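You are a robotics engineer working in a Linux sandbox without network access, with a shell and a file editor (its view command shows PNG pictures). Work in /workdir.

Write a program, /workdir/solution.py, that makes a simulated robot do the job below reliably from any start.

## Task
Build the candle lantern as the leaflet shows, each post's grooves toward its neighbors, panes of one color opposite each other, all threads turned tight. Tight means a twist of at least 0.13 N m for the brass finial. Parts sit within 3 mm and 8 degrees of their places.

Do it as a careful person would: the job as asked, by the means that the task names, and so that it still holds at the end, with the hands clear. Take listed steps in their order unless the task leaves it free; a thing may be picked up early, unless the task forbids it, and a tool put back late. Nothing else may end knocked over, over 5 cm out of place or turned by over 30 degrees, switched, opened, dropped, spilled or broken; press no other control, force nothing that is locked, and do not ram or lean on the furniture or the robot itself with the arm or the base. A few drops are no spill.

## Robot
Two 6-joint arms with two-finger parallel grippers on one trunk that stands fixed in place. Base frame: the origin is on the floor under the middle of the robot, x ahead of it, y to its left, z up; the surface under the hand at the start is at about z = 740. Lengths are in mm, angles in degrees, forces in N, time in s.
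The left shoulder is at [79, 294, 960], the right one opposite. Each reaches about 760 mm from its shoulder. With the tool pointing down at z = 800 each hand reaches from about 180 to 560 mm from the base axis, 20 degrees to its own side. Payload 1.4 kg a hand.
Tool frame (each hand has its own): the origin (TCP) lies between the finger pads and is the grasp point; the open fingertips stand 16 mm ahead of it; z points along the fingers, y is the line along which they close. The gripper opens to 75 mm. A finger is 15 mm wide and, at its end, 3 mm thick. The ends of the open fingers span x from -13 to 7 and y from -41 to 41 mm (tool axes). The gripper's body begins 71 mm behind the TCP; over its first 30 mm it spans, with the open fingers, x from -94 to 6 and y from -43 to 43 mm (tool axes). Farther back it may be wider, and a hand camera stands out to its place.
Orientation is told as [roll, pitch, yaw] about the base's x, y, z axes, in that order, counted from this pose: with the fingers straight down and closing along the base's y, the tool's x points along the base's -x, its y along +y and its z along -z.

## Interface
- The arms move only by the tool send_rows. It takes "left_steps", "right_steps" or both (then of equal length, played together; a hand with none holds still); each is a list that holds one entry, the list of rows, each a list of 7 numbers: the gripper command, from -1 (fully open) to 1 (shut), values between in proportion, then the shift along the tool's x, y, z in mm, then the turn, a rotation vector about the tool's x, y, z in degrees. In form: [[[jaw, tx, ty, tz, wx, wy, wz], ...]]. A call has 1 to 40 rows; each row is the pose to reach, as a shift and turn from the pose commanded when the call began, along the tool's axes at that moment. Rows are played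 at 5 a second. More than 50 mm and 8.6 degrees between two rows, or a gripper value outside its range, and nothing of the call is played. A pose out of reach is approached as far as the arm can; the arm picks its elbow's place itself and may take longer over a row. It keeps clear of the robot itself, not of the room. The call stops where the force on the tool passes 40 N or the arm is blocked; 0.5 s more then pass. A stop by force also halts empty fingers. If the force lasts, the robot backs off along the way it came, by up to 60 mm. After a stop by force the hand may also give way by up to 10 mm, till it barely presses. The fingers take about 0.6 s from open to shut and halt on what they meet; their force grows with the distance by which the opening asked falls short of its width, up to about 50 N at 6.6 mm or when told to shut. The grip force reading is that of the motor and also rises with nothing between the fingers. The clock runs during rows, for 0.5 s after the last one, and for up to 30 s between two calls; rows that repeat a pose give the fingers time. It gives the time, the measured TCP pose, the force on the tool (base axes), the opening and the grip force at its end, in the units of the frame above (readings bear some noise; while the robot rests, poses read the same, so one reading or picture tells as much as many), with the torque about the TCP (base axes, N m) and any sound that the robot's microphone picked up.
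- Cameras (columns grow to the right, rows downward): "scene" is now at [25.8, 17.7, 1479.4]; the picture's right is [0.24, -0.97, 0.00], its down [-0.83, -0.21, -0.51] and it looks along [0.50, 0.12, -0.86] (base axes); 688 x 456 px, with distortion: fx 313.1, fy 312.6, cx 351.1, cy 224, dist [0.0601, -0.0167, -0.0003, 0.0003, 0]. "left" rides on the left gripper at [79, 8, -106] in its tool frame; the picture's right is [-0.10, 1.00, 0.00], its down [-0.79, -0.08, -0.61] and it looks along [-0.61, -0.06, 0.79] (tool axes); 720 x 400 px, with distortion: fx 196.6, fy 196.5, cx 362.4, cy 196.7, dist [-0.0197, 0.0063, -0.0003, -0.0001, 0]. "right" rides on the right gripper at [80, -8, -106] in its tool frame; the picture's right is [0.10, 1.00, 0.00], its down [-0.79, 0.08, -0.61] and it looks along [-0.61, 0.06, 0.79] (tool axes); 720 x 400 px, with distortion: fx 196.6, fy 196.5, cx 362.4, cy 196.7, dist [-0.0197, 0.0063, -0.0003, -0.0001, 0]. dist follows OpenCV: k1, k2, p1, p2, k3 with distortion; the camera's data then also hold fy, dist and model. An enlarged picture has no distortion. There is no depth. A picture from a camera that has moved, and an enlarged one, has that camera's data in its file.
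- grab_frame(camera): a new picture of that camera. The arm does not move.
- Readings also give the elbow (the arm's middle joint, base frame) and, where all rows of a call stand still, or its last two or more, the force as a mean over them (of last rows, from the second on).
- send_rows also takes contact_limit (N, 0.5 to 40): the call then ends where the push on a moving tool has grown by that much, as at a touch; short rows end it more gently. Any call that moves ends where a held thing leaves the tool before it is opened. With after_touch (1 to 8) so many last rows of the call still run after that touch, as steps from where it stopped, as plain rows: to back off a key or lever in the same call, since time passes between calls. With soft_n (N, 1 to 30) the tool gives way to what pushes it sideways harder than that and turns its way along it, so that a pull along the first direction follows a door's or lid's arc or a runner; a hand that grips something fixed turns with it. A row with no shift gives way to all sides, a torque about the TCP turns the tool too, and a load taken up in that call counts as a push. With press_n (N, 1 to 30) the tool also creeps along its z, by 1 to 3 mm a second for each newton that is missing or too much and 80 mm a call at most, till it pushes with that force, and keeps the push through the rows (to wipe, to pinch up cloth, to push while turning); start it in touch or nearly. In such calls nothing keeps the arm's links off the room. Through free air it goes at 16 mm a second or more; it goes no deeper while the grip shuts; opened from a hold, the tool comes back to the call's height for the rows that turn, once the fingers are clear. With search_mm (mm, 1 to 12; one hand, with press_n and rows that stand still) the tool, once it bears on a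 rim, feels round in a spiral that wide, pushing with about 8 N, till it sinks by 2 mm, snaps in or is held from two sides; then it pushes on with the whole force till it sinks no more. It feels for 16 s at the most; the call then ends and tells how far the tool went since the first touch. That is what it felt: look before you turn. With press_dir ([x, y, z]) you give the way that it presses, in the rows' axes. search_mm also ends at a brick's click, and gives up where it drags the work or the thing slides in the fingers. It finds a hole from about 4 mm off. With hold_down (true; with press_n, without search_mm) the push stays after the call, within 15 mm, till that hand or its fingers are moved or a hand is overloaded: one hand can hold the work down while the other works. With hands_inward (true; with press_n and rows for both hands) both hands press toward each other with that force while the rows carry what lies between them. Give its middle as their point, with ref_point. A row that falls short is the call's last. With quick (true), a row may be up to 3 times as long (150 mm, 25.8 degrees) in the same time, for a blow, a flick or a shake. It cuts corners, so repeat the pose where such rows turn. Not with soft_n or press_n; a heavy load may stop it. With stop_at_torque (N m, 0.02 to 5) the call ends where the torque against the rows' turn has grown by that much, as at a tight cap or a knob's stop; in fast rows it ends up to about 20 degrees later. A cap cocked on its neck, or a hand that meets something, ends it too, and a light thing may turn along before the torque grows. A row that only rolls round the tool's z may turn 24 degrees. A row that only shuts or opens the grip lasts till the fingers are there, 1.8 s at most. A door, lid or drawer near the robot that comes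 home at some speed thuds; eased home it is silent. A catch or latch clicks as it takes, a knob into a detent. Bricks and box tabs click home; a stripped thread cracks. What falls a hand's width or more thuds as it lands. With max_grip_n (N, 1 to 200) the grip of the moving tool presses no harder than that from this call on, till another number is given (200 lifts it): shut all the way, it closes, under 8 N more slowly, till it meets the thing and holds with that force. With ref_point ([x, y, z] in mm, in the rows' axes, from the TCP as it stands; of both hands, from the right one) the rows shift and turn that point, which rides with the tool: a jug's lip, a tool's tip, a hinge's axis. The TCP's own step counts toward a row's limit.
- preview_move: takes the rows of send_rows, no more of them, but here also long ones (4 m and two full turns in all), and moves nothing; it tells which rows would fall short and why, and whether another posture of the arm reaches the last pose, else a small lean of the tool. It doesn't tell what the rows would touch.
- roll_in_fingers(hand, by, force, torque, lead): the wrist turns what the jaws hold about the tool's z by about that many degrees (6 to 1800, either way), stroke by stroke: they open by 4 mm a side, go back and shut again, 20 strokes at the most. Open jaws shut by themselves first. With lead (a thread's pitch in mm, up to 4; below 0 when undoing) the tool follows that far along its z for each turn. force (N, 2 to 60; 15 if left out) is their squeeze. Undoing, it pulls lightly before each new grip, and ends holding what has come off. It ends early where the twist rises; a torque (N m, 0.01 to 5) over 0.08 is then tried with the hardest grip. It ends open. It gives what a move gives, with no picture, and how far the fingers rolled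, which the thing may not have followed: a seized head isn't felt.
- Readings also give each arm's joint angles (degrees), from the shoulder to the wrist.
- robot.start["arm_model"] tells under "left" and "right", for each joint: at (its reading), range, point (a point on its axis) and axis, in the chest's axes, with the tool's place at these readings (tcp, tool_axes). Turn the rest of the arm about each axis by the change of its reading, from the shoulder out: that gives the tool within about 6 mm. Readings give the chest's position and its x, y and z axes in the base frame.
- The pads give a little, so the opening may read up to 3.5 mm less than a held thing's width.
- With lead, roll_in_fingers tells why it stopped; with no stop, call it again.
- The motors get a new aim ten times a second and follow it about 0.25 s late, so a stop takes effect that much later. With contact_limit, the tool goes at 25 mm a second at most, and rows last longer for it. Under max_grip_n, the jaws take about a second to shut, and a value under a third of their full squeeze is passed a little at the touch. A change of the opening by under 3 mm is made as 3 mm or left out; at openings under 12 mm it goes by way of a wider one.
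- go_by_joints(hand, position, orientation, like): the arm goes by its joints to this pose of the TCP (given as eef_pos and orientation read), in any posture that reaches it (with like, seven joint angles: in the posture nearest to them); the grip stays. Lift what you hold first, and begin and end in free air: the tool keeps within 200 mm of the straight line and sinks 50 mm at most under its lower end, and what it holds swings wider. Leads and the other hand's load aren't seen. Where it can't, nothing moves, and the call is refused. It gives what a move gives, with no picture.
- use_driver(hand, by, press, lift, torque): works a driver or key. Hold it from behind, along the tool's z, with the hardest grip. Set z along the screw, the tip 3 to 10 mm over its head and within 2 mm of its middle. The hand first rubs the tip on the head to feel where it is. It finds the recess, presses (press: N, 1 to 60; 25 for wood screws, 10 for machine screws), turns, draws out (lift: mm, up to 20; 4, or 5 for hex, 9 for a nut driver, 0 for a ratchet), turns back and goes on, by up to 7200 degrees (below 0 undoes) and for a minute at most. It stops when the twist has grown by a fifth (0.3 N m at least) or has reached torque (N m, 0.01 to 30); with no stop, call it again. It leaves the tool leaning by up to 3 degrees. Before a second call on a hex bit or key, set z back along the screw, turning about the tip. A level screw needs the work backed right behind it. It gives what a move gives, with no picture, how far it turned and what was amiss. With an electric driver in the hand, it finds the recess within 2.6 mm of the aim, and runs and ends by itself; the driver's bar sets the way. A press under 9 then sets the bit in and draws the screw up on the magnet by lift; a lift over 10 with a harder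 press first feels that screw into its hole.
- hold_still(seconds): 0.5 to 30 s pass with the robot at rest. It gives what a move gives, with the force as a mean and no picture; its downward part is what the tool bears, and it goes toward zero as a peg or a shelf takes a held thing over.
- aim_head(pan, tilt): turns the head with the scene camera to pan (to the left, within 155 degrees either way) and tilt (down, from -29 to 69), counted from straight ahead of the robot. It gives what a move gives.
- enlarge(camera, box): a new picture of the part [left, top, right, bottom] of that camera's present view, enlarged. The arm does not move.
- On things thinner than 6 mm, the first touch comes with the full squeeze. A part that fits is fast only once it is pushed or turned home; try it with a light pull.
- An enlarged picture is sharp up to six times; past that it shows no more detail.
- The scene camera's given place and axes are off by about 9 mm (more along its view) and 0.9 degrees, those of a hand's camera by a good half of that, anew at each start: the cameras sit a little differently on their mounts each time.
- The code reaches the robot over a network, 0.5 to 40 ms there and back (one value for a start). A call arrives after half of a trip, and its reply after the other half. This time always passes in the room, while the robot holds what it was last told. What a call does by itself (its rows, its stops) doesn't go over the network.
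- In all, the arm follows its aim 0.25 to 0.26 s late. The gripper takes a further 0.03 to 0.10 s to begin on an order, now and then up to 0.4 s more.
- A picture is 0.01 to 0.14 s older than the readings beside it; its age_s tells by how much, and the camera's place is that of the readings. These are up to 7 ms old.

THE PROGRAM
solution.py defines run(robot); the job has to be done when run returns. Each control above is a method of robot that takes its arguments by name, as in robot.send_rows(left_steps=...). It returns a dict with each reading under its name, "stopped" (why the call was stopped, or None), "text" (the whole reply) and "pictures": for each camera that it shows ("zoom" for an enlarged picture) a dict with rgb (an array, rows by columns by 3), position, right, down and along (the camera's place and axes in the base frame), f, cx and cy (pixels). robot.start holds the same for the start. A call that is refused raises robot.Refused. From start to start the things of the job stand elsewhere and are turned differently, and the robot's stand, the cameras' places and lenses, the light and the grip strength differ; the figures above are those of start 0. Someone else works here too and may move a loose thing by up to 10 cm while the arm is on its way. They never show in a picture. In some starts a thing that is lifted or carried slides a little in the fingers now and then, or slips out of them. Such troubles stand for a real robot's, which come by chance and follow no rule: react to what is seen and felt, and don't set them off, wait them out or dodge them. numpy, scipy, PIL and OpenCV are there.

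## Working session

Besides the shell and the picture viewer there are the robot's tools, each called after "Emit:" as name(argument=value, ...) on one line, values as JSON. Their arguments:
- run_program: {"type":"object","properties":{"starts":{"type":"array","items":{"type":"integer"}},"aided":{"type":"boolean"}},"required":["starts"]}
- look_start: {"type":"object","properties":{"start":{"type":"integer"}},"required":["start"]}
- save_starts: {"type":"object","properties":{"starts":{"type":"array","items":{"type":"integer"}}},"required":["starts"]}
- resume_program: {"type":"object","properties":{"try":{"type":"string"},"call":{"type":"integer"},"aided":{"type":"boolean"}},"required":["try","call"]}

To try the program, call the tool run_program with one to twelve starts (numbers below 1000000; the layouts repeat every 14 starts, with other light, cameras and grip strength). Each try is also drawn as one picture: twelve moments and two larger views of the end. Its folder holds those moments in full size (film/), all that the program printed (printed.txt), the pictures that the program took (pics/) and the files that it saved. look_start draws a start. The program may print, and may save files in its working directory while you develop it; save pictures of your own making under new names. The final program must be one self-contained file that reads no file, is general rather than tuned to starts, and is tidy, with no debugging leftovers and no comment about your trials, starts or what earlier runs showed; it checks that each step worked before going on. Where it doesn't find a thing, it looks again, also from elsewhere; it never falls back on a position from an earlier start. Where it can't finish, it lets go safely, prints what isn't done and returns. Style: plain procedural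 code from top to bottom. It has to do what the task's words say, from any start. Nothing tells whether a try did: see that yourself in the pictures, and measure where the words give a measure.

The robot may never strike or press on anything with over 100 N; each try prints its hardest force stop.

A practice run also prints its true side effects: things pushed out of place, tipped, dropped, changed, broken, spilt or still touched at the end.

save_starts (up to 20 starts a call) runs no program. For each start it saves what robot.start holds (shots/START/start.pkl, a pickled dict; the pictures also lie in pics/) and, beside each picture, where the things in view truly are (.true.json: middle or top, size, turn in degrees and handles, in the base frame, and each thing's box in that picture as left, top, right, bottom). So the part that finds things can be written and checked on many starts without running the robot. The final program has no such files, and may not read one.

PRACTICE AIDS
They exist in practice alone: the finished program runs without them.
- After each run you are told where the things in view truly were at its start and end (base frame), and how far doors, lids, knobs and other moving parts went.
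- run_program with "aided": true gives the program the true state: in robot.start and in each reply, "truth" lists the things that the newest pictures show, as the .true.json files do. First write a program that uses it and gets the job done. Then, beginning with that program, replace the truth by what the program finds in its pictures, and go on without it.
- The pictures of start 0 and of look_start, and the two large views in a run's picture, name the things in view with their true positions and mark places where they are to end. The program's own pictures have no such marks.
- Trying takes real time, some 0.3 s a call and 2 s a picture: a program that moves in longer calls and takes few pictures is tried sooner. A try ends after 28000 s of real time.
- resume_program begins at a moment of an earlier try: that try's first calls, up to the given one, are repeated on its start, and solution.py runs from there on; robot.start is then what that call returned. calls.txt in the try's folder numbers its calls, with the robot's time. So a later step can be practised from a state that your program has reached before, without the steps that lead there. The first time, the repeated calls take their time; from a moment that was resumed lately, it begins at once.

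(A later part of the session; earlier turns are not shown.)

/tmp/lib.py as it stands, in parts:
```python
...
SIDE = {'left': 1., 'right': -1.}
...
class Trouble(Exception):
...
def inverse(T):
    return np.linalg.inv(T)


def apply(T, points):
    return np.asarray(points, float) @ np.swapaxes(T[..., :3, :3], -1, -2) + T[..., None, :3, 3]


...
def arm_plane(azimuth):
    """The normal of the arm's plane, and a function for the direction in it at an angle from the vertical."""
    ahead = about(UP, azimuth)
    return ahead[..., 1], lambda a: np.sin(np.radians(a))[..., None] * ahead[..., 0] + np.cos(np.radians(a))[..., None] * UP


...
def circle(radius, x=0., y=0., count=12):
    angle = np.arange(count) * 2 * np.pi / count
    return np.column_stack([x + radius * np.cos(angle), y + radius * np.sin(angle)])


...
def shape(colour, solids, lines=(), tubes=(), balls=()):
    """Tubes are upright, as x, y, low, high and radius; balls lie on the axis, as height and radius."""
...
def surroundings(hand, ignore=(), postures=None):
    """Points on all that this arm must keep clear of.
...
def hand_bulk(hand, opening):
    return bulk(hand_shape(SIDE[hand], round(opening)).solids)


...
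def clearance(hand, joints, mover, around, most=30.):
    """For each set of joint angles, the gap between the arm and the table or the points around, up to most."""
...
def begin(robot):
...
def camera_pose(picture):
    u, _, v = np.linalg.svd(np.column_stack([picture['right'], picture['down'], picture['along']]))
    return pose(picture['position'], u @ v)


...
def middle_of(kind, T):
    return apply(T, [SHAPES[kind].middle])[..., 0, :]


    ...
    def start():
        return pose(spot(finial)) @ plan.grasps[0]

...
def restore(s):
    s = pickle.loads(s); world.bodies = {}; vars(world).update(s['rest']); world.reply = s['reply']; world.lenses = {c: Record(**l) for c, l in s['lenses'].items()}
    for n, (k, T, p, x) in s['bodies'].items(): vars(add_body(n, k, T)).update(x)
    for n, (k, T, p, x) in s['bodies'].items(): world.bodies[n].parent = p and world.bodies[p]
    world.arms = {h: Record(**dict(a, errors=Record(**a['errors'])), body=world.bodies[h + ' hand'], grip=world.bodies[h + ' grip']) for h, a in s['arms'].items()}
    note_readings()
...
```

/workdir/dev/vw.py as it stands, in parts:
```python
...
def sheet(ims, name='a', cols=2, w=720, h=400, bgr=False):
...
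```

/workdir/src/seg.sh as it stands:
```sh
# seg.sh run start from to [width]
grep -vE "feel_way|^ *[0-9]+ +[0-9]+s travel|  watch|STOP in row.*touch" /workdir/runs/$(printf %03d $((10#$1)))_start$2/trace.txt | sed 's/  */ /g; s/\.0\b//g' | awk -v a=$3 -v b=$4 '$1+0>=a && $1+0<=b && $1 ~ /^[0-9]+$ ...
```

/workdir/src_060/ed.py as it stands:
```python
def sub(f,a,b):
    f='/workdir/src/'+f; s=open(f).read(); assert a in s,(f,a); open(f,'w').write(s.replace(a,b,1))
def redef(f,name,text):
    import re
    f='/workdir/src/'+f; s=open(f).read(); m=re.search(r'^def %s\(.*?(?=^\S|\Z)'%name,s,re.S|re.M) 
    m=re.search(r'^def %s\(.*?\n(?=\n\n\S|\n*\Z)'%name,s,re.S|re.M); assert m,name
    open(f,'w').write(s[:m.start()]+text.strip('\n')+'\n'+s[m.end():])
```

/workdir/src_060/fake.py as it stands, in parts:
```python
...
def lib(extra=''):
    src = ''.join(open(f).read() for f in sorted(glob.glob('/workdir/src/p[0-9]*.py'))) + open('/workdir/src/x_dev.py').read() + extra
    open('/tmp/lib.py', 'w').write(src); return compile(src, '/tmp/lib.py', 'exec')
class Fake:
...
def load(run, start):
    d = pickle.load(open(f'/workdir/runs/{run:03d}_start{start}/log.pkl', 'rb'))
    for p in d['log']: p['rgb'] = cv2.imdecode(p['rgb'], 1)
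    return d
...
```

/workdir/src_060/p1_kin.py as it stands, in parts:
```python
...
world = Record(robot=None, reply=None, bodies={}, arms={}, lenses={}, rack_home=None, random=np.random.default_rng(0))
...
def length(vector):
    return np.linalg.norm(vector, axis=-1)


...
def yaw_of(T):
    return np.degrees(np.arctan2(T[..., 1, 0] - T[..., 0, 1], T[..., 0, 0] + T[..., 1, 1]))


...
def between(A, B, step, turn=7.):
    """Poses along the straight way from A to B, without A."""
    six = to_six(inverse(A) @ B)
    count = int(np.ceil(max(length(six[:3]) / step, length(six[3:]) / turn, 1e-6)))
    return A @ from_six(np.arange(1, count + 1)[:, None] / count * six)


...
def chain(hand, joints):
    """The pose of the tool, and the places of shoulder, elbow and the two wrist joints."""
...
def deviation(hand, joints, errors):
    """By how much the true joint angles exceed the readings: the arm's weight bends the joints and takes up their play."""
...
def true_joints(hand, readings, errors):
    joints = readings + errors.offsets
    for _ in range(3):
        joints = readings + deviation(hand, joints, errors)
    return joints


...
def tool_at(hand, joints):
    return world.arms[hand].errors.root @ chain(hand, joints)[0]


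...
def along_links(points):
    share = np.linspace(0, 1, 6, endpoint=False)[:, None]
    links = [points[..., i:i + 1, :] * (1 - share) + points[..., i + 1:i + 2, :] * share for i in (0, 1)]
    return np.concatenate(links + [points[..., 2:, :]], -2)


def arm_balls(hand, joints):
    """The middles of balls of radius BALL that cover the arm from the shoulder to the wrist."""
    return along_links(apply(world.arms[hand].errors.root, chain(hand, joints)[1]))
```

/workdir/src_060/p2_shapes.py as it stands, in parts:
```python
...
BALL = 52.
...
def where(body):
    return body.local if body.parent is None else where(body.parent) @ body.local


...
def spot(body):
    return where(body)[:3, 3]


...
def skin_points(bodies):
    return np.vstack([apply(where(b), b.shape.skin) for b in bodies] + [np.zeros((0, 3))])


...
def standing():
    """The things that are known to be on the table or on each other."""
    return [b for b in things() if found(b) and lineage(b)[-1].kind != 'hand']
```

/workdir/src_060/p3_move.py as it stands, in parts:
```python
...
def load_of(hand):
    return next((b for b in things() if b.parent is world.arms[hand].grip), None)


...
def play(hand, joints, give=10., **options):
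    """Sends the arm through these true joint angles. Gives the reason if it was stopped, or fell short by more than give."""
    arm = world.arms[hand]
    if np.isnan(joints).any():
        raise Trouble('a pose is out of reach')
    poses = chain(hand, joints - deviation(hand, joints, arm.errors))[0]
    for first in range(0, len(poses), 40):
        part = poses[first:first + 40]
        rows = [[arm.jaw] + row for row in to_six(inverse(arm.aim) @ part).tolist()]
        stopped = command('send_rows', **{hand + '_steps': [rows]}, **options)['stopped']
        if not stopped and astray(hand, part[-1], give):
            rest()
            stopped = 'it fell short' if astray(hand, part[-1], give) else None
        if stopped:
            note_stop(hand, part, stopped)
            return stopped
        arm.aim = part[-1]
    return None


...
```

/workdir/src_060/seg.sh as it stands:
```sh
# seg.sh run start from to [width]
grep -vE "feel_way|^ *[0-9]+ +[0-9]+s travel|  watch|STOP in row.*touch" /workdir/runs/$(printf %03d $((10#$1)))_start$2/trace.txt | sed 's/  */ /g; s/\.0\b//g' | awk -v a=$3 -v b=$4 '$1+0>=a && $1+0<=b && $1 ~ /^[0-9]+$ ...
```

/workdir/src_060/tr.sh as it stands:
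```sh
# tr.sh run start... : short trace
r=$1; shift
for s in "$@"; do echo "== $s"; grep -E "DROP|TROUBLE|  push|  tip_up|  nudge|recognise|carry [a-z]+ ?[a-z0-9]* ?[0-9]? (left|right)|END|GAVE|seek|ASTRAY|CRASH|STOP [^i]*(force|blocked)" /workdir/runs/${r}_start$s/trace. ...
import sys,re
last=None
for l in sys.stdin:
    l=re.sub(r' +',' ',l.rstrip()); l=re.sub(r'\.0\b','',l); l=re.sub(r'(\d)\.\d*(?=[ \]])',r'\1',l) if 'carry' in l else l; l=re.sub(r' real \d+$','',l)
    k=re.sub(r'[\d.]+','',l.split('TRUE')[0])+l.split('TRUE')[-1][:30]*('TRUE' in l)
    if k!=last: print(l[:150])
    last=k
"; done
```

```bash
cd /workdir; grep -v "STOP None \['hardest" runs/061_start146/trace.txt | awk '$1+0>=1265 && $1+0<=1440' | grep -v "likeliest\|find_lost\|watch" | sed "s/  */ /g; s/\.0\b//g; s/'hardest press of base, trunk or arm so far: 47 N', 'stops so far: 1'//" | grep -v "touch \[\]" | cut -c1-175 | head -60; cat src/p8y_pane.py | sed -n 95,168p
```

```text
1265 1741s look r n2 pane 3 0.55/448 drift 1.7/0.2 off 0.4 at [ 360. -85. 742.5 -0.1 -127.2 127.2]
1265 1741s push [ 360. -144.5 742.5 -0.1 90. ] []
1265 1741s tip_up right cost 0.3 [0.5 0.1 0. ] 
1270 1745s look r n2 base 0.85/349 drift 1.1/0.2 off 0.5 at [ 319.8 -4.9 740. 0. -0. -179.8]
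1273 1746s look r n2 pane 3 0.60/530 drift 1.3/0.4 off 0.2 at [ 360.6 -85.8 742.5 -0.1 -127.3 127.3]
1275 1749s feel_way left 0 [0. 0.1 1. ]
1277 1752s feel_way left 6.1 [ 0.5 -0.6 3.6]
1277 1752s touch_down 0
1282 1763s look r n2 base 0.84/362 drift 1.9/0.3 off 1.1 at [ 319.8 -4.2 740. 0. -0. -179.7]
1292 1782s recognise pane 3 True [361.3 -75.5 799.9] lean 1 fallen None score 1.28 TRUE []
1292 1782s tip_up [361.3 -75.5 799.9 -1.8 1.4] []
1292 1782s carry pane 3 right tilt 30 cost 4.1 to [ 0. 50. 20. 0. 0. 180.] real 1968
1298 1798s look r n2 pane 3 0.94/323 drift 1.3/0.1 off 0.2 at [361.5 -76.6 740.3 -1.3 -0. 0.4]
1300 1801s feel_way left 0 [ 0.4 -0.8 0.5]
1301 1802s feel_way left 0 [ 0.1 0.6 -0.7]
1303 1805s take width 4.3
1311 1819s look r n3 pane 3 0.85/310 base 0.82/274 drift 0.4/0.1 off 0.5 slide [ -0.3 0.2 -0.2 0.6 -150.5 -0.2] miss [ -1.7 1.7 151.8 0.2 0.3 0.1]
1313 1823s feel_way left 0 [ 0.5 0.3 -0.2]
1317 1824s look r n3 pane 3 0.76/294 base 0.85/273 drift 0.3/0.1 off 0.2 slide [ 0.2 0. 0.4 -0. -150.5 0.2] miss [ -1.3 -0.5 123.5 -0.1 0.5 -0.1]
1319 1826s feel_way left 0 [0.2 0.4 0. ]
1323 1827s look r n3 pane 3 0.78/296 base 0.85/286 drift 0.3/0.1 off 0.2 slide [ -0.1 0.1 -0.1 -0. -150.6 0.1] miss [ -1.3 -0.6 123.6 -0.1 0.5 -0. ]
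1325 1829s feel_way left 0 [-0.4 -1.6 -0.6]
1329 1830s look r n3 pane 3 0.78/296 base 0.84/274 drift 0.3/0.1 off 0.1 slide [ -0.2 -0.1 -0.1 0.2 -150.6 0.1] miss [ -1. -0.4 124. 0. 0.5 -0.1]
1331 1832s feel_way left 0 [-1.5 -0.7 -0.6]
1335 1834s look r n3 pane 3 0.83/298 base 0.85/277 drift 0.3/0.2 off 0.3 slide [ -0.1 0. 0.1 0.1 -150.6 0.1] miss [ -0.6 0.1 124.4 0.1 0.5 -0.2]
1336 1835s feel_way left 0 [0.5 0. 0.2]
1337 1837s feel_way left 0 [ 0. -0.2 0. ]
1341 1838s look r n3 pane 3 0.82/266 base 0.84/288 drift 0.5/0.2 off 0.2 slide [ -0. -0. 0.3 -0. -150.4 0.2] miss [ -0.9 -0.9 110.4 0.1 0.5 -0. ]
1342 1844s feel_way left 0 [ 0.3 0.7 -0.2]
1344 1847s feel_way left 6.4 [0.6 1.2 1.5]
1350 1850s look r n3 base 0.87/372 pane 3 0.85/99 drift 0.5/0.2 off 0.7 at [ -1.6 49. 24.8 -0.5 -0.8 -179.6]
1350 1850s carry pane 3 right tilt 30 cost 0.5 to [ 0. 50. 20. 0. 0. 180.] real 2067
1356 1858s look r n2 base 0.88/331 pane 3 0.93/120 drift 1.1/0.2 off 0.8 at [ -1.4 49.2 21.5 -1. 0. -179.8]
1358 1861s feel_way left 0 [-0.6 -0.1 0.1]
1359 1862s feel_way left 0 [0. 0.3 0.1]
1361 1866s take width 4.3
1369 1880s look r n3 pane 3 0.86/364 base 0.83/271 drift 0.9/0.2 off 1 slide [ -0. 0.5 1.8 0.7 -149.2 0.6] miss [ 0.2 2. 148.9 -0.2 0.9 -0.2]
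1371 1883s feel_way left 0 [0.4 0.9 0. ]
1375 1884s look r n3 pane 3 0.83/368 base 0.84/263 drift 0.4/0.2 off 0.6 slide [ -0.2 0.1 0.2 0.1 -149.7 0.6] miss [ -1.3 -0.9 122.3 -0.3 0.7 -0.2]
1377 1887s feel_way left 0 [ 0.4 -0.4 0.1]
1381 1888s look r n3 pane 3 0.84/362 base 0.84/261 drift 1.3/0.2 off 0.6 slide [ -0.1 0. 0.3 -0. -149.1 -0. ] miss [ -0.7 -0.6 122.9 0.1 0.2 -0. ]
1382 1889s feel_way left 0 [ 0. -0.2 -1. ]
1383 1891s feel_way left 0 [ 0. -0.5 -0.7]
1387 1892s look r n3 pane 3 0.83/347 base 0.82/278 drift 0.8/0.1 off 0.7 slide [ 0.1 0. -0.2 -0. -149.2 0.1] miss [ -0.7 0.5 112.8 0.2 0. 0.2]
1388 1898s feel_way left 0 [-0.2 -1.3 -1.7]
1389 1900s feel_way left 2.7 [-0.8 0. 0.5]
1395 1904s look r n3 base 0.87/378 pane 3 0.90/142 drift 1/0.2 off 0.8 at [ -0.2 49.3 20.2 -0.1 -0. -179.7]
1395 1904s persist return_rack 
1395 1904s persist fit_parts 
1395 1904s carry frame left tilt 10 cost 1.5 to [ 0. 0. 139. 0. 0. 0.] real 2152
1401 1914s look l n2 frame 0.97/599 drift 1.1/0.2 off 0.3 at [ 448.6 228.5 740. -0. -0. -148.9]
1403 1916s feel_way left 0 [-0.4 -0.4 0.4]
1404 1917s feel_way left 0 [-0.3 0.3 0.6]
1406 1919s take width 31.2
1414 1934s look l n3 frame 0.95/647 base 0.94/200 drift 0.8/0.1 off 1.4 slide [ 0. 0. 0.1 -0.1 -169.5 0.7] miss [ 0.1 3.4 31.2 0.6 -0.3 -0.3]
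1416 1936s feel_way left 0 [-0.3 -0.2 -0.8]
1420 1937s look l n3 frame 0.93/649 base 0.88/214 drift 1.1/0.2 off 0.6 slide [ 0. -0. -0. 0.1 -169.9 0.3] miss [ 0.6 0.3 26.3 0. -0.2 -0.1]
1421 1939s feel_way left 0 [ 1.3 -0.2 -0.6]
1422 1941s feel_way left 0 [ 0.2 -0.1 -0.8]
1426 1942s look l n3 frame 0.95/717 base 0.90/194 drift 0.8/0.2 off 0.4 slide [ 0. 0. -0.1 0. -169.8 0.3] miss [ 0.1 -0.8 12.6 0.1 -0.2 0. ]
            miss = misfit(plan, middles, turns)
            np.minimum.at(totals, firsts, np.where(miss.max(0) < .7, costs + plan.cost + miss.mean(0), np.inf))
            hopes = np.minimum(hopes, costs + plan.cost + length(miss.T) / 4)
        order = np.argsort(hopes)[:20000]
        cells = np.round([middles.real / 16, middles.imag / 16, np.angle(turns ** 2) * 3]).T[order]
        states = states[order[np.sort(np.unique(cells, axis=0, return_index=True)[1])[:400]]]
        if np.isfinite(totals).sum() > 20:
            break
    return [np.unravel_index(k, shape) for k in np.argsort(totals)[:min(np.isfinite(totals).sum(), 25)]]


def push_toward_wall(pane, plans):
    """Gives whether there was a way."""
    middle, turn = as_numbers(where(pane))
    for kind, step in push_routes(pane, plans):
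        plan = plan_push(pane, as_points(middle + turn * EDGE_PUSHES.tips[kind, :step + 3], SKIM))
        if plan:
            end = upright(as_points(middle + turn * EDGE_PUSHES.shifts[kind, step]), np.degrees(np.angle(EDGE_PUSHES.turns[kind, step])))
            push(pane, plan, end @ pose(-as_points(middle)))
            return True
    return False


def tip_up(pane, plan):
    """Pushes the far end of a pane with a fingertip: first against the wall, then up until the pane stands."""
    hand, base = plan.hand, world.bodies['base']

    def wall():
        T = where(base) @ plan.wall
        return T @ pose((middle_of(pane.kind, inverse(T) @ where(pane))[0], 0, 0))

    def behind():
        return tipping(wall(), plan.axes, [0], PANE_HEIGHT / 2 - middle_of(pane.kind, inverse(wall()) @ where(pane))[1] - 10)[0]

    def follow(poses):
        if play(hand, joints_for(hand, raised(poses, height)), 25):
            raise Trouble('the %s cannot be tipped up' % pane.name, pane)

    park(OTHER[hand])
    set_jaws(hand, 0, max_grip_n=20)
    travel(hand, joints_for(hand, raised(behind(), 50)))
    look(hand, base)
    look(hand, pane)
    height = touch_down(hand, pane, behind()) + 1.2
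    angles = np.concatenate([[0, 0, .5, 1.5], np.arange(3, 71, 2.5)])
    arc = tipping(wall(), plan.axes, angles, 13 - angles / 12)
    follow(np.concatenate([behind()[None], between(behind(), arc[0], 3), arc]))
    pane.local = wall() @ pose((0, 2.5, 0), about(AHEAD, -15))
    look(hand, base)
    follow(tipping(wall(), plan.axes, np.arange(78, 90.1, 1), 0))
    slide_to(hand, raised(aim_of(hand), 45), 3)
    pane.local = wall() @ pose((0, 3, 0))
    lose(pane)
    if not inspect(pane, pane.last) or lean_of(where(pane)) > 80:
        raise Trouble('the %s did not stand up' % pane.name)


def raise_pane(pane):
    """Takes the next step toward standing a flat pane up: clears its way, pushes it or tips it. Gives whether there was one."""
    light = [b for b in things(*ROUND, 'frame') if found(b) and b.parent is None]
    plans, (middle, turn) = tipping_plans([pane] + light), as_numbers(where(pane))
    if not plans:
        return False
    nearest = min(plans, key=lambda plan: plan.cost + abs(plan.middle - middle) / 100)
    lane = as_points(np.append(np.linspace(middle, nearest.middle, 12), nearest.middle + 30j * nearest.turn))
    if any(length(footprint(b, where(b))[:, None, :2] - lane[:, :2]).min() < 75 and set_aside(b, lane) for b in light):
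        return True
    plans = tipping_plans([pane])
    ready = [plan for plan in plans if misfit(plan, middle, turn).max() < 1]
    if ready:
        tip_up(pane, min(ready, key=lambda plan: plan.cost))
    return bool(ready or plans and push_toward_wall(pane, plans))
```

Emit:
resume_program(try="061_start146", call=143)

```text
start 146: the program ran to its end; ended at 203 s after 1 calls; force stops 0; side effects: none; picture: runs/064_start146/film.png
truly, at the start (base frame, mm): lantern base middle [385.0, 245.0, 820.0], turned -3.0 degrees; grooved post middle [545.0, -7.0, 814.0], turned -93.0 degrees; grooved post middle [542.0, -57.0, 814.0], turned -93.0 degrees; grooved post middle [540.0, -107.0, 814.0], turned -93.0 degrees; grooved post middle [537.0, -157.0, 814.0], turned -93.0 degrees; candle cup middle [540.0, 168.0, 749.0], turned 8.0 degrees; pillar candle middle [520.0, 303.0, 774.0], turned 137.0 degrees; pink pane middle [356.0, 421.0, 808.0], turned -58.0 degrees; teal pane middle [432.0, 469.0, 808.0], turned -58.0 degrees; pink pane middle [398.0, 448.0, 808.0], turned -58.0 degrees; teal pane middle [474.0, 496.0, 808.0], turned -58.0 degrees; top frame middle [380.0, 42.0, 745.0], turned -119.0 degrees; brass finial middle [471.0, -175.0, 752.0], turned -176.0 degrees; brass finial middle [393.0, -123.0, 752.0], turned -155.0 degrees; brass finial middle [640.0, -149.0, 752.0], turned -151.0 degrees; brass finial middle [537.0, -299.0, 752.0], turned 43.0 degrees
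truly, at the end (base frame, mm): lantern base middle [329.0, -4.0, 820.0], turned -90.0 degrees; grooved post middle [545.0, -7.0, 814.0], turned -93.0 degrees; grooved post middle [542.0, -57.0, 814.0], turned -93.0 degrees; grooved post middle [540.0, -107.0, 814.0], turned -93.0 degrees; grooved post middle [537.0, -157.0, 814.0], turned -93.0 degrees; candle cup middle [424.0, 95.0, 765.0], turned 75.0 degrees; pillar candle middle [520.0, 303.0, 774.0], turned 137.0 degrees; pink pane middle [356.0, 421.0, 808.0], turned -58.0 degrees; teal pane middle [432.0, 469.0, 808.0], turned -58.0 degrees; pink pane middle [398.0, 448.0, 808.0], turned -58.0 degrees; teal pane middle [474.0, 496.0, 808.0], turned -58.0 degrees; top frame middle [355.0, -315.0, 745.0], turned -119.0 degrees; brass finial middle [471.0, -175.0, 752.0], turned -176.0 degrees; brass finial middle [393.0, -123.0, 752.0], turned -155.0 degrees; brass finial middle [640.0, -149.0, 752.0], turned -151.0 degrees; brass finial middle [537.0, -299.0, 752.0], turned 43.0 degrees
```

```bash
cd /workdir/src; cat > /tmp/t3.py <<'E'
from fake import *
exec(lib())
d=pickle.load(open('/workdir/runs/061_start146/log.pkl','rb'))
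restore(d['states'][191]); hand='left'; arm=world.arms[hand]
print('BALL',BALL, 'base',spot(world.bodies['base']), yaw_of(where(world.bodies['base'])))
rd=np.array([33.4,64.7,61.9,53.5,123.4,-65.6]); j=true_joints(hand,rd,arm.errors); print(j)
T=tool_at(hand,j); print('tcp',T[:3,3], T[:3,2]); B=arm_balls(hand,j); print(B.round())
for b in standing():
    P=skin_points([b]); dd=length(P[:,None]-B); k=np.unravel_index(dd.argmin(),dd.shape)
    if dd.min()<110: print(b.name, dd.min().round(), P[k[0]].round(), k[1])
rd=np.array([33.5,67,62,61.1,123.8,-65.8]); j=true_joints(hand,rd,arm.errors); print(tool_at(hand,j)[:3,3], clearance(hand,j[None],hand_bulk(hand,50),surroundings(hand,[world.bodies['cup']])))
E
OMP_NUM_THREADS=1 python3 - < /tmp/t3.py; grep -n "BALL" p1_kin.py p2_shapes.py; grep -n -A22 "^def hand_shape" p2_shapes.py; sed -n 181,190p ../runs/061_start146/calls.txt | cut -c1-120; sh tr.sh 061 147 | cut -c1-150 | head -20
```

```text
BALL 52.0 base [320.4  -4.7 740. ] -179.78385330180095
[ 32.8  65.6  62.4  55.1 121.9 -68.5]
tcp [518.4 149.1 781. ] [ 0.3  0.5 -0.8]
[[  75.  286.  959.]
 [ 108.  265.  978.]
 [ 142.  243.  997.]
 [ 175.  221. 1016.]
 [ 208.  200. 1035.]
 [ 242.  178. 1054.]
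 [ 275.  156. 1072.]
 [ 308.  136. 1056.]
 [ 340.  115. 1039.]
 [ 373.   94. 1023.]
 [ 405.   73. 1006.]
 [ 438.   52.  989.]
 [ 470.   32.  973.]
 [ 469.   34.  899.]]
base 97.0 [372.  45. 898.] 13
post 0 69.0 [526.   3. 876.] 13
post 1 100.0 [524. -47. 876.] 13
[491.5 166.7 769.6] [16.1]
p1_kin.py:230:    """The middles of balls of radius BALL that cover the arm from the shoulder to the wrist."""
p2_shapes.py:4:BALL = 52.
155:def hand_shape(side, opening):
156-    solids = [prism(rectangle(50, 43, -44), -90, -70), prism(circle(30, -44), -140, -90),
157-              prism(rectangle(14, 19, -81), -112, -90), prism(circle(50, -46), -200, -140),
158-              prism(rectangle(46, 9, 30, 5 * side), -132, -118), prism(rectangle(17, 14, 85, 8 * side), -141, -107)]
159-    for s in (1, -1):
160-        flip = np.array([1, s, 1])
161-        sections = [(16, -6, 5, 2.5), (-6, -20, 7, 5.5), (-40, -60, 8, 19), (-56, -94, 8, 24), (-71, -94, 8, 24)]
162-        slices = [at_height(np.array([(x, opening / 2 + y) for x in (low, high) for y in (0, thick)]), z) * flip
163-                  for z, low, high, thick in sections]
164-        solids += [np.vstack(slices[:2]), np.vstack(slices[1:3]), np.vstack(slices[2:])]
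165-    solids.append(prism(rectangle(50, opening / 2 + 1, -44), -71, -61))
166-    return shape('grey', solids)
167-
168-
169-SHAPES = {
170-    'base': base_shape(),
171-    'frame': frame_shape(),
172-    'post': post_shape(),
173-    'holder': block_shape('pine', [(rectangle(100, 28), 0, HOLDER_TOP)]),
174-    'rack': rack_shape(),
175-    'leaflet': leaflet_shape(),
176-    'pink pane': block_shape('pink', [(rectangle(44.5, 2.5), 0, PANE_HEIGHT)]),
177-    'teal pane': block_shape('teal', [(rectangle(44.5, 2.5), 0, PANE_HEIGHT)]),
181 261.9 s send_rows
182 266.6 s send_rows
183 268.9 s send_rows
184 270.0 s hold_still
185 271.9 s send_rows
186 272.9 s hold_still
187 274.6 s send_rows
188 280.4 s send_rows
189 281.5 s send_rows
190 283.1 s send_rows
== 147
 100 131s recognise finial 3 False TRUE []
 116 153s seek_from_above ['finial 3']
 132 188s recognise finial 3 False TRUE []
 172 264s recognise finial 3 True [ 626.8 -130.4 752.6] lean 0 None score 1.29 TRUE []
 174 279s carry frame right tilt 10 cost 5 to [ 342 -428 740 0 0 -89]
 193 306s carry base left tilt 20 cost 0 to [330 -30 740 -0 -0 -90]
 205 327s DROP base [517. 150.9 792.3]
 210 335s resurvey TROUBLE the base slipped out of the fingers
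 210 335s regroup TROUBLE the base slipped out of the fingers
 235 365s recognise base True [426.7 243.3 857.1] lean 36 fallen None score 1.43 TRUE []
 259 401s recognise base True [426.6 243.5 857. ] lean 36 fallen None score 1.40 TRUE []
 283 437s recognise base True [426.8 243.5 856.9] lean 36 fallen None score 1.58 TRUE []
 453 708s GAVE UP there is no way to move the base
 453 708s persist TROUBLE there is no way to move the base
 453 708s END real 839 cpu 189 MB 396
```

```bash
cd /workdir/src; cat > /tmp/t4.py <<'E'
from fake import *
exec(lib())
ims=[]
for n in (0,3,5,9):
    r=Fake(n,globals()); begin(r); p=r.start['pictures']['scene']; C=camera_pose(p); k=4
    im=cv2.resize(np.ascontiguousarray(p['rgb'][...,:3]),None,fx=k,fy=k,interpolation=cv2.INTER_CUBIC)
    def pr(P):
        s=apply(inverse(C),P); u=s[:,:2]/s[:,2:]; u=u*(1+p.get('dist',[0])[0]*(u**2).sum(1,keepdims=True)); return (u*p['f']+(p['cx'],p['cy'])+.5)*k, p['f']*k/s[:,2]
    for h in SIDE:
        j=world.arms[h].joints; B=arm_balls(h,j); w=arm_plane(-SIDE[h]*j[0])[1](j[1:4].sum()-90)
        for P,c in ((B[-2:],(255,0,0)),((B[-1]+28*w)[None],(0,255,0))):
            uv,sc=pr(P)
            for a,b in zip(uv,sc): cv2.circle(im,tuple(a.astype(int)),int(b*BALL),c,1)
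        uv,_=pr(B[-1:]); x,y=uv[0].astype(int)
        if 0<x<im.shape[1] and 0<y<im.shape[0]: ims.append((h,x,y))
    for h,x,y in [i for i in ims if isinstance(i,tuple)]: pass
    ims=[i if not isinstance(i,tuple) else cv2.getRectSubPix(im,(500,500),(float(i[1]),float(i[2]))) for i in ims]
sheet(ims[:6],'p',3)
E
OMP_NUM_THREADS=1 python3 - < /tmp/t4.py
```

```text
(no output)
```

View /workdir/v/p.png

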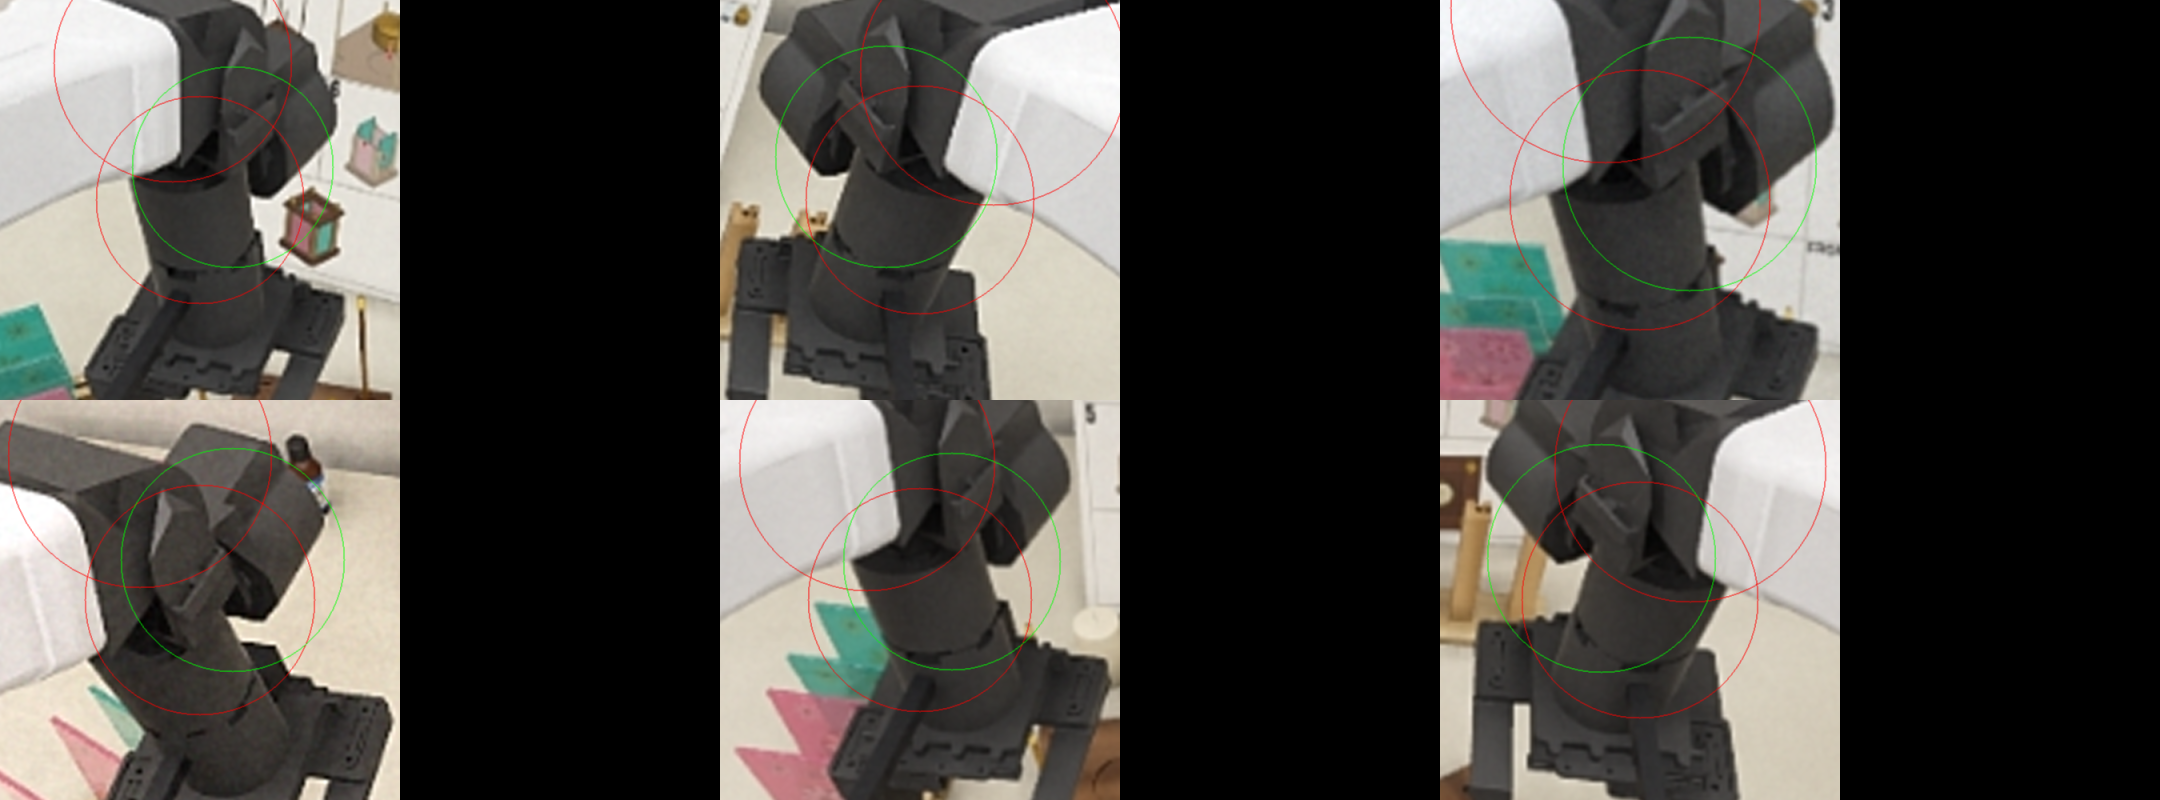

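```bash
cd /workdir/src; grep -n "arm_balls" p*.py | cut -c1-170; sh seg.sh 061 147 193 262 170 | grep -v "likeliest\|find_lost" | head -20; cat > /tmp/t5.py <<'E'
from fake import *
exec(lib())
d=pickle.load(open('/workdir/runs/061_start147/log.pkl','rb'))
E=[e for e in d['log'] if e['f']=='recognise' and e['body']=='base'][0]
sheet([cv2.imdecode(p['rgb'],1) for p in E['pics']],'p',3)
restore(E['after']); b=world.bodies['base']
for x in standing():
    if x.parent is None: print(x.name, middle_of(x.kind,where(x)).round(), x.fallen)
print(where(b), world.site)
E
OMP_NUM_THREADS=1 python3 - < /tmp/t5.py
```

```text
p1_kin.py:229:def arm_balls(hand, joints):
p3_move.py:124:        middles += list(arm_balls(other, joints))
p3_move.py:164:    gaps = np.minimum(gaps, around.tree.query(arm_balls(hand, joints)[:, 8:], distance_upper_bound=BALL + most)[0].min(-1) - BALL)
p4_see.py:59:            solids += [ball @ pose(-middle) for middle in apply(back, arm_balls(hand, arm.joints))]
 193 306s look r n2 frame 0.93/592 drift 1.7/0.2 off 0.7 at [ 340.9 -425. 740. 0. 0. -89.6]
 193 306s carry base left tilt 20 cost 0.1 to [330. -30. 740. -0. -0. -90.] real 353
 199 317s look l n2 base 0.97/785 drift 1.1/0 off 1.9 at [ 525.5 150.4 740. -0. -0. -103. ]
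 204 324s take width 4.5
 205 327s DROP base [517. 150.9 792.3]
 208 330s carry TROUBLE the left arm was stopped: the held thing left the tool
 208 330s regroup None 
 210 335s STOP stopped in row 11 (left hand): the held thing left the tool; the commanded pose is now the measured one [1.2 0.7 0.5]
 210 335s travel TROUBLE the base slipped out of the fingers
 210 335s resurvey TROUBLE the base slipped out of the fingers
 210 335s regroup TROUBLE the base slipped out of the fingers
 210 335s regroup None 
 235 365s recognise base True [426.7 243.3 857.1] lean 36 fallen None score 1.43 TRUE []
 237 380s regroup base 
 259 401s recognise base True [426.6 243.5 857. ] lean 36 fallen None score 1.40 TRUE []
 261 416s regroup base 
rack [432. 377. 754.] False
holder [ 529. -132.  746.] False
base [427. 243. 857.] True
frame [ 341. -425.  745.] False
leaflet [786. 150. 861.] False
cup [380. 104. 749.] False
candle [340. 255. 774.] False
finial 0 [ 469. -342.  753.] False
finial 1 [ 447. -231.  753.] False
finial 2 [580.  -1. 753.] False
finial 3 [ 627. -130.  753.] False
[[  0.   -0.8   0.6 382.6]
 [  1.   -0.1  -0.2 258. ]
 [  0.2   0.6   0.8 793.2]
 [  0.    0.    0.    1. ]] [330. -30. 740.]
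```

View /workdir/v/p.png

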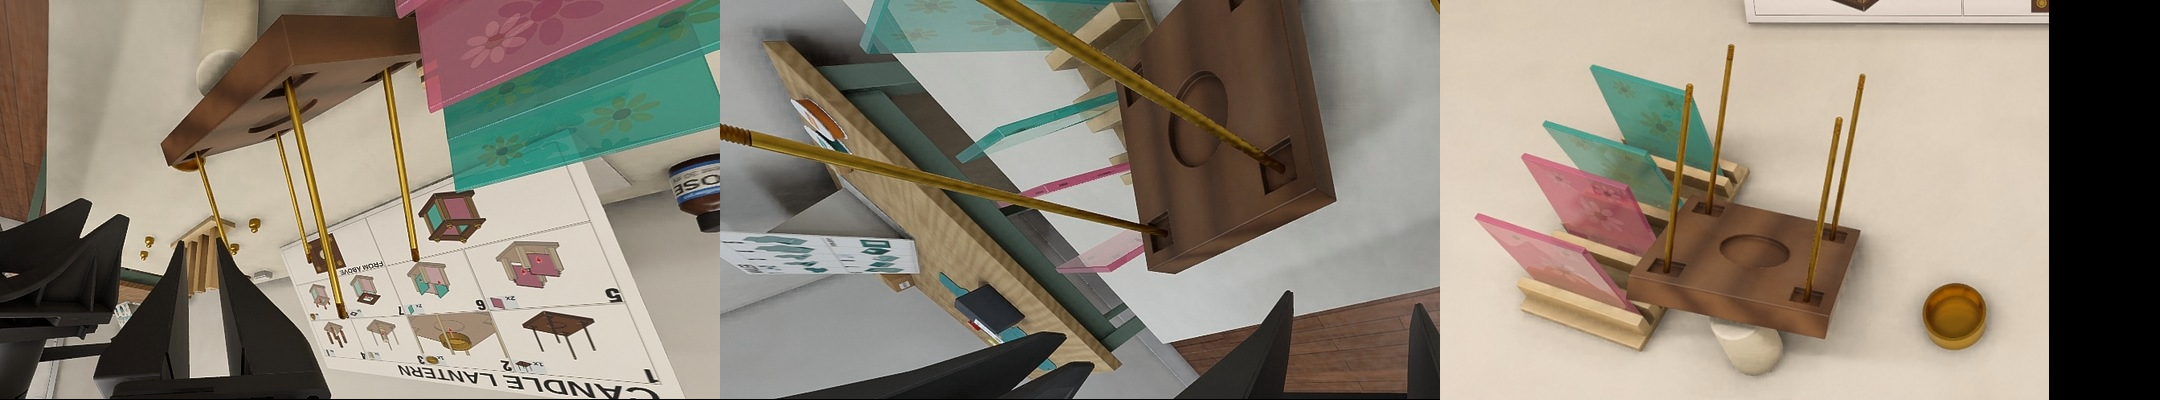

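```bash
cd /workdir/src; cat ed.py; grep -n -B1 -A8 "^world = " p*.py | cut -c1-200; cat > /tmp/e.py <<'E'
from ed import *
redef('p1_kin.py','arm_balls','''def arm_balls(hand, joints):
    """The middles of balls of radius BALL that cover the arm from the shoulder to the motor that stands out at the wrist."""
    points, (_, way) = chain(hand, joints)[1], arm_plane(-SIDE[hand] * joints[..., 0])
    motor = points[..., 3:, :] + 45 * way(joints[..., 1:4].sum(-1) - 90)[..., None, :]
    return apply(world.arms[hand].errors.root, np.concatenate([along_links(points), motor], -2))
''')
sub('p3_move.py','''    poses = chain(hand, joints - deviation(hand, joints, arm.errors))[0]
    for first''','''    poses = chain(hand, joints - deviation(hand, joints, arm.errors))[0]
    if not options.get('quick'):
        poses = np.concatenate([between(arm.aim, poses[0], 49, 8.4), poses[1:]])
    give += 12 * (load_of(hand) is world.bodies.get('base', False))
    for first''')
E
grep -n "quick\|play(" p8z_turn.py p6_cal.py p4_see.py p5_find.py | cut -c1-200; cat p8z_turn.py
```

```text
def sub(f,a,b):
    f='/workdir/src/'+f; s=open(f).read(); assert a in s,(f,a); open(f,'w').write(s.replace(a,b,1))
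def redef(f,name,text):
    import re
    f='/workdir/src/'+f; s=open(f).read(); m=re.search(r'^def %s\(.*?(?=^\S|\Z)'%name,s,re.S|re.M) 
    m=re.search(r'^def %s\(.*?\n(?=\n\n\S|\n*\Z)'%name,s,re.S|re.M); assert m,name
    open(f,'w').write(s[:m.start()]+text.strip('\n')+'\n'+s[m.end():])
p1_kin.py-32-
p1_kin.py:33:world = Record(robot=None, reply=None, bodies={}, arms={}, lenses={}, rack_home=None, random=np.random.default_rng(0))
p1_kin.py-34-
p1_kin.py-35-
p1_kin.py-36-class Trouble(Exception):
p1_kin.py-37-    """A step did not go as planned. The suspect is a thing that may not lie as the model has it."""
p1_kin.py-38-
p1_kin.py-39-    def __init__(self, text, suspect=None):
p1_kin.py-40-        super().__init__(text)
p1_kin.py-41-        self.suspect = suspect
p8z_turn.py:28:    stopped = play(hand, joints_for(hand, turns @ aim_of(hand)), **options)
p8z_turn.py:84:        turn_about(hand, spot(finial), -turned(), 3 * STROKE_STEP, quick=True)
# ---------------------------------------------------------------- screwing a finial down

TIGHT, STROKE_STEP = .2, 7.5


def plan_strokes(finial):
    """The hand, the grasp and the angle for the longest strokes round a finial on its rod."""
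    yaws, options = np.arange(360, -360, -STROKE_STEP), []
    for hand in SIDE:
        mover, around = hand_bulk(hand, HANDLING['finial'].opening), surroundings(hand, [finial], [])
        for tilt in (0, 10, 20, 30):
            grasps = pinches([(0, 0, 7)], yaws, [tilt], 2.5)
            T = pose(spot(finial)) @ grasps
            free = (slack(hand, joints_for(hand, T)) > 7) & (slack(hand, joints_for(hand, raised(T, 50))) > 3)
            free[free] = clearance(hand, joints_for(hand, T[free]), mover, around, 10) > 1
            run = max(np.split(np.arange(len(yaws)), np.flatnonzero(~free)), key=len)[1:30]
            if len(run) > 8:
                options.append(Record(hand=hand, grasps=grasps[run], angle=(len(run) - 1) * STROKE_STEP, merit=len(run) - tilt / 10))
    if not options:
        raise Trouble('there is no room to turn the %s' % finial.name, finial)
    return max(options, key=lambda option: option.merit)


def turn_about(hand, centre, angle, step, **options):
    """Turns the hand about the upright line through centre, clockwise from above."""
    count = max(int(np.ceil(abs(angle) / step)), 1)
    turns = pose(centre) @ upright(yaw=-angle * np.arange(1, count + 1) / count) @ pose(-centre)
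    stopped = play(hand, joints_for(hand, turns @ aim_of(hand)), **options)
    if stopped and 'torque' not in stopped:
        raise Trouble('the %s arm was stopped: %s' % (hand, stopped))
    return stopped


def felt_twist(hand, count):
    """The mean of the last and some more readings of the torque about the vertical."""
    readings = [world.reply[hand + '_ft_torque'][2]]
    for _ in range(count - 1):
        rest()
        readings.append(world.reply[hand + '_ft_torque'][2])
    return np.mean(readings)


def snug_up(hand, centre, angle):
    """Turns on in small steps until the twist is well over what is asked. Gives the highest twist that was felt."""
    most = 0.
    for _ in range(int(angle / 4)):
        turn_about(hand, centre, 4, 2)
        most = max(most, felt_twist(hand, 2))
        if most > TIGHT + .05:
            break
    return most


def screw_down(finial):
    """Turns a finial stroke by stroke until it is tight. The grip is so light that it slips before the thread suffers."""
    plan, how = plan_strokes(finial), HANDLING['finial']
    hand, force = plan.hand, 30.

    def start():
        return pose(spot(finial)) @ plan.grasps[0]

    def turned():
        return (30 - yaw_of(aim_of(hand) @ inverse(start()))) % 360 - 30

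    park(OTHER[hand])
    set_jaws(hand, how.opening)
    travel(hand, joints_for(hand, raised(start(), 50)))
    watch(OTHER[hand], corners_of([finial]), start()[:3, 1], joints_for(hand, pose(spot(finial)) @ plan.grasps[::3]))
    look(hand, finial)
    reach_down(hand, finial, start(), 50)
    for stroke in range(int(4300 / plan.angle)):
        look(hand, finial)
        slide_to(hand, start())
        pinch(hand, finial, force)
        twist, overdue = 0, stroke * plan.angle > 2900
        if overdue or turn_about(hand, spot(finial), plan.angle, STROKE_STEP, stop_at_torque=.14):
            twist = snug_up(hand, spot(finial), min(plan.angle - turned(), 64))
        set_jaws(hand, how.opening)
        if twist > .1:
            finial.tight = twist - max(felt_twist(hand, 5), 0) > TIGHT
            force = min(force * 1.12, 44)
        if finial.tight:
            break
        turn_about(hand, spot(finial), -turned(), 3 * STROKE_STEP, quick=True)
    slide_to(hand, raised(aim_of(hand), 50), 10)
    look(hand, finial)
    if not finial.tight:
        raise Trouble('the %s does not become tight' % finial.name, finial)
```

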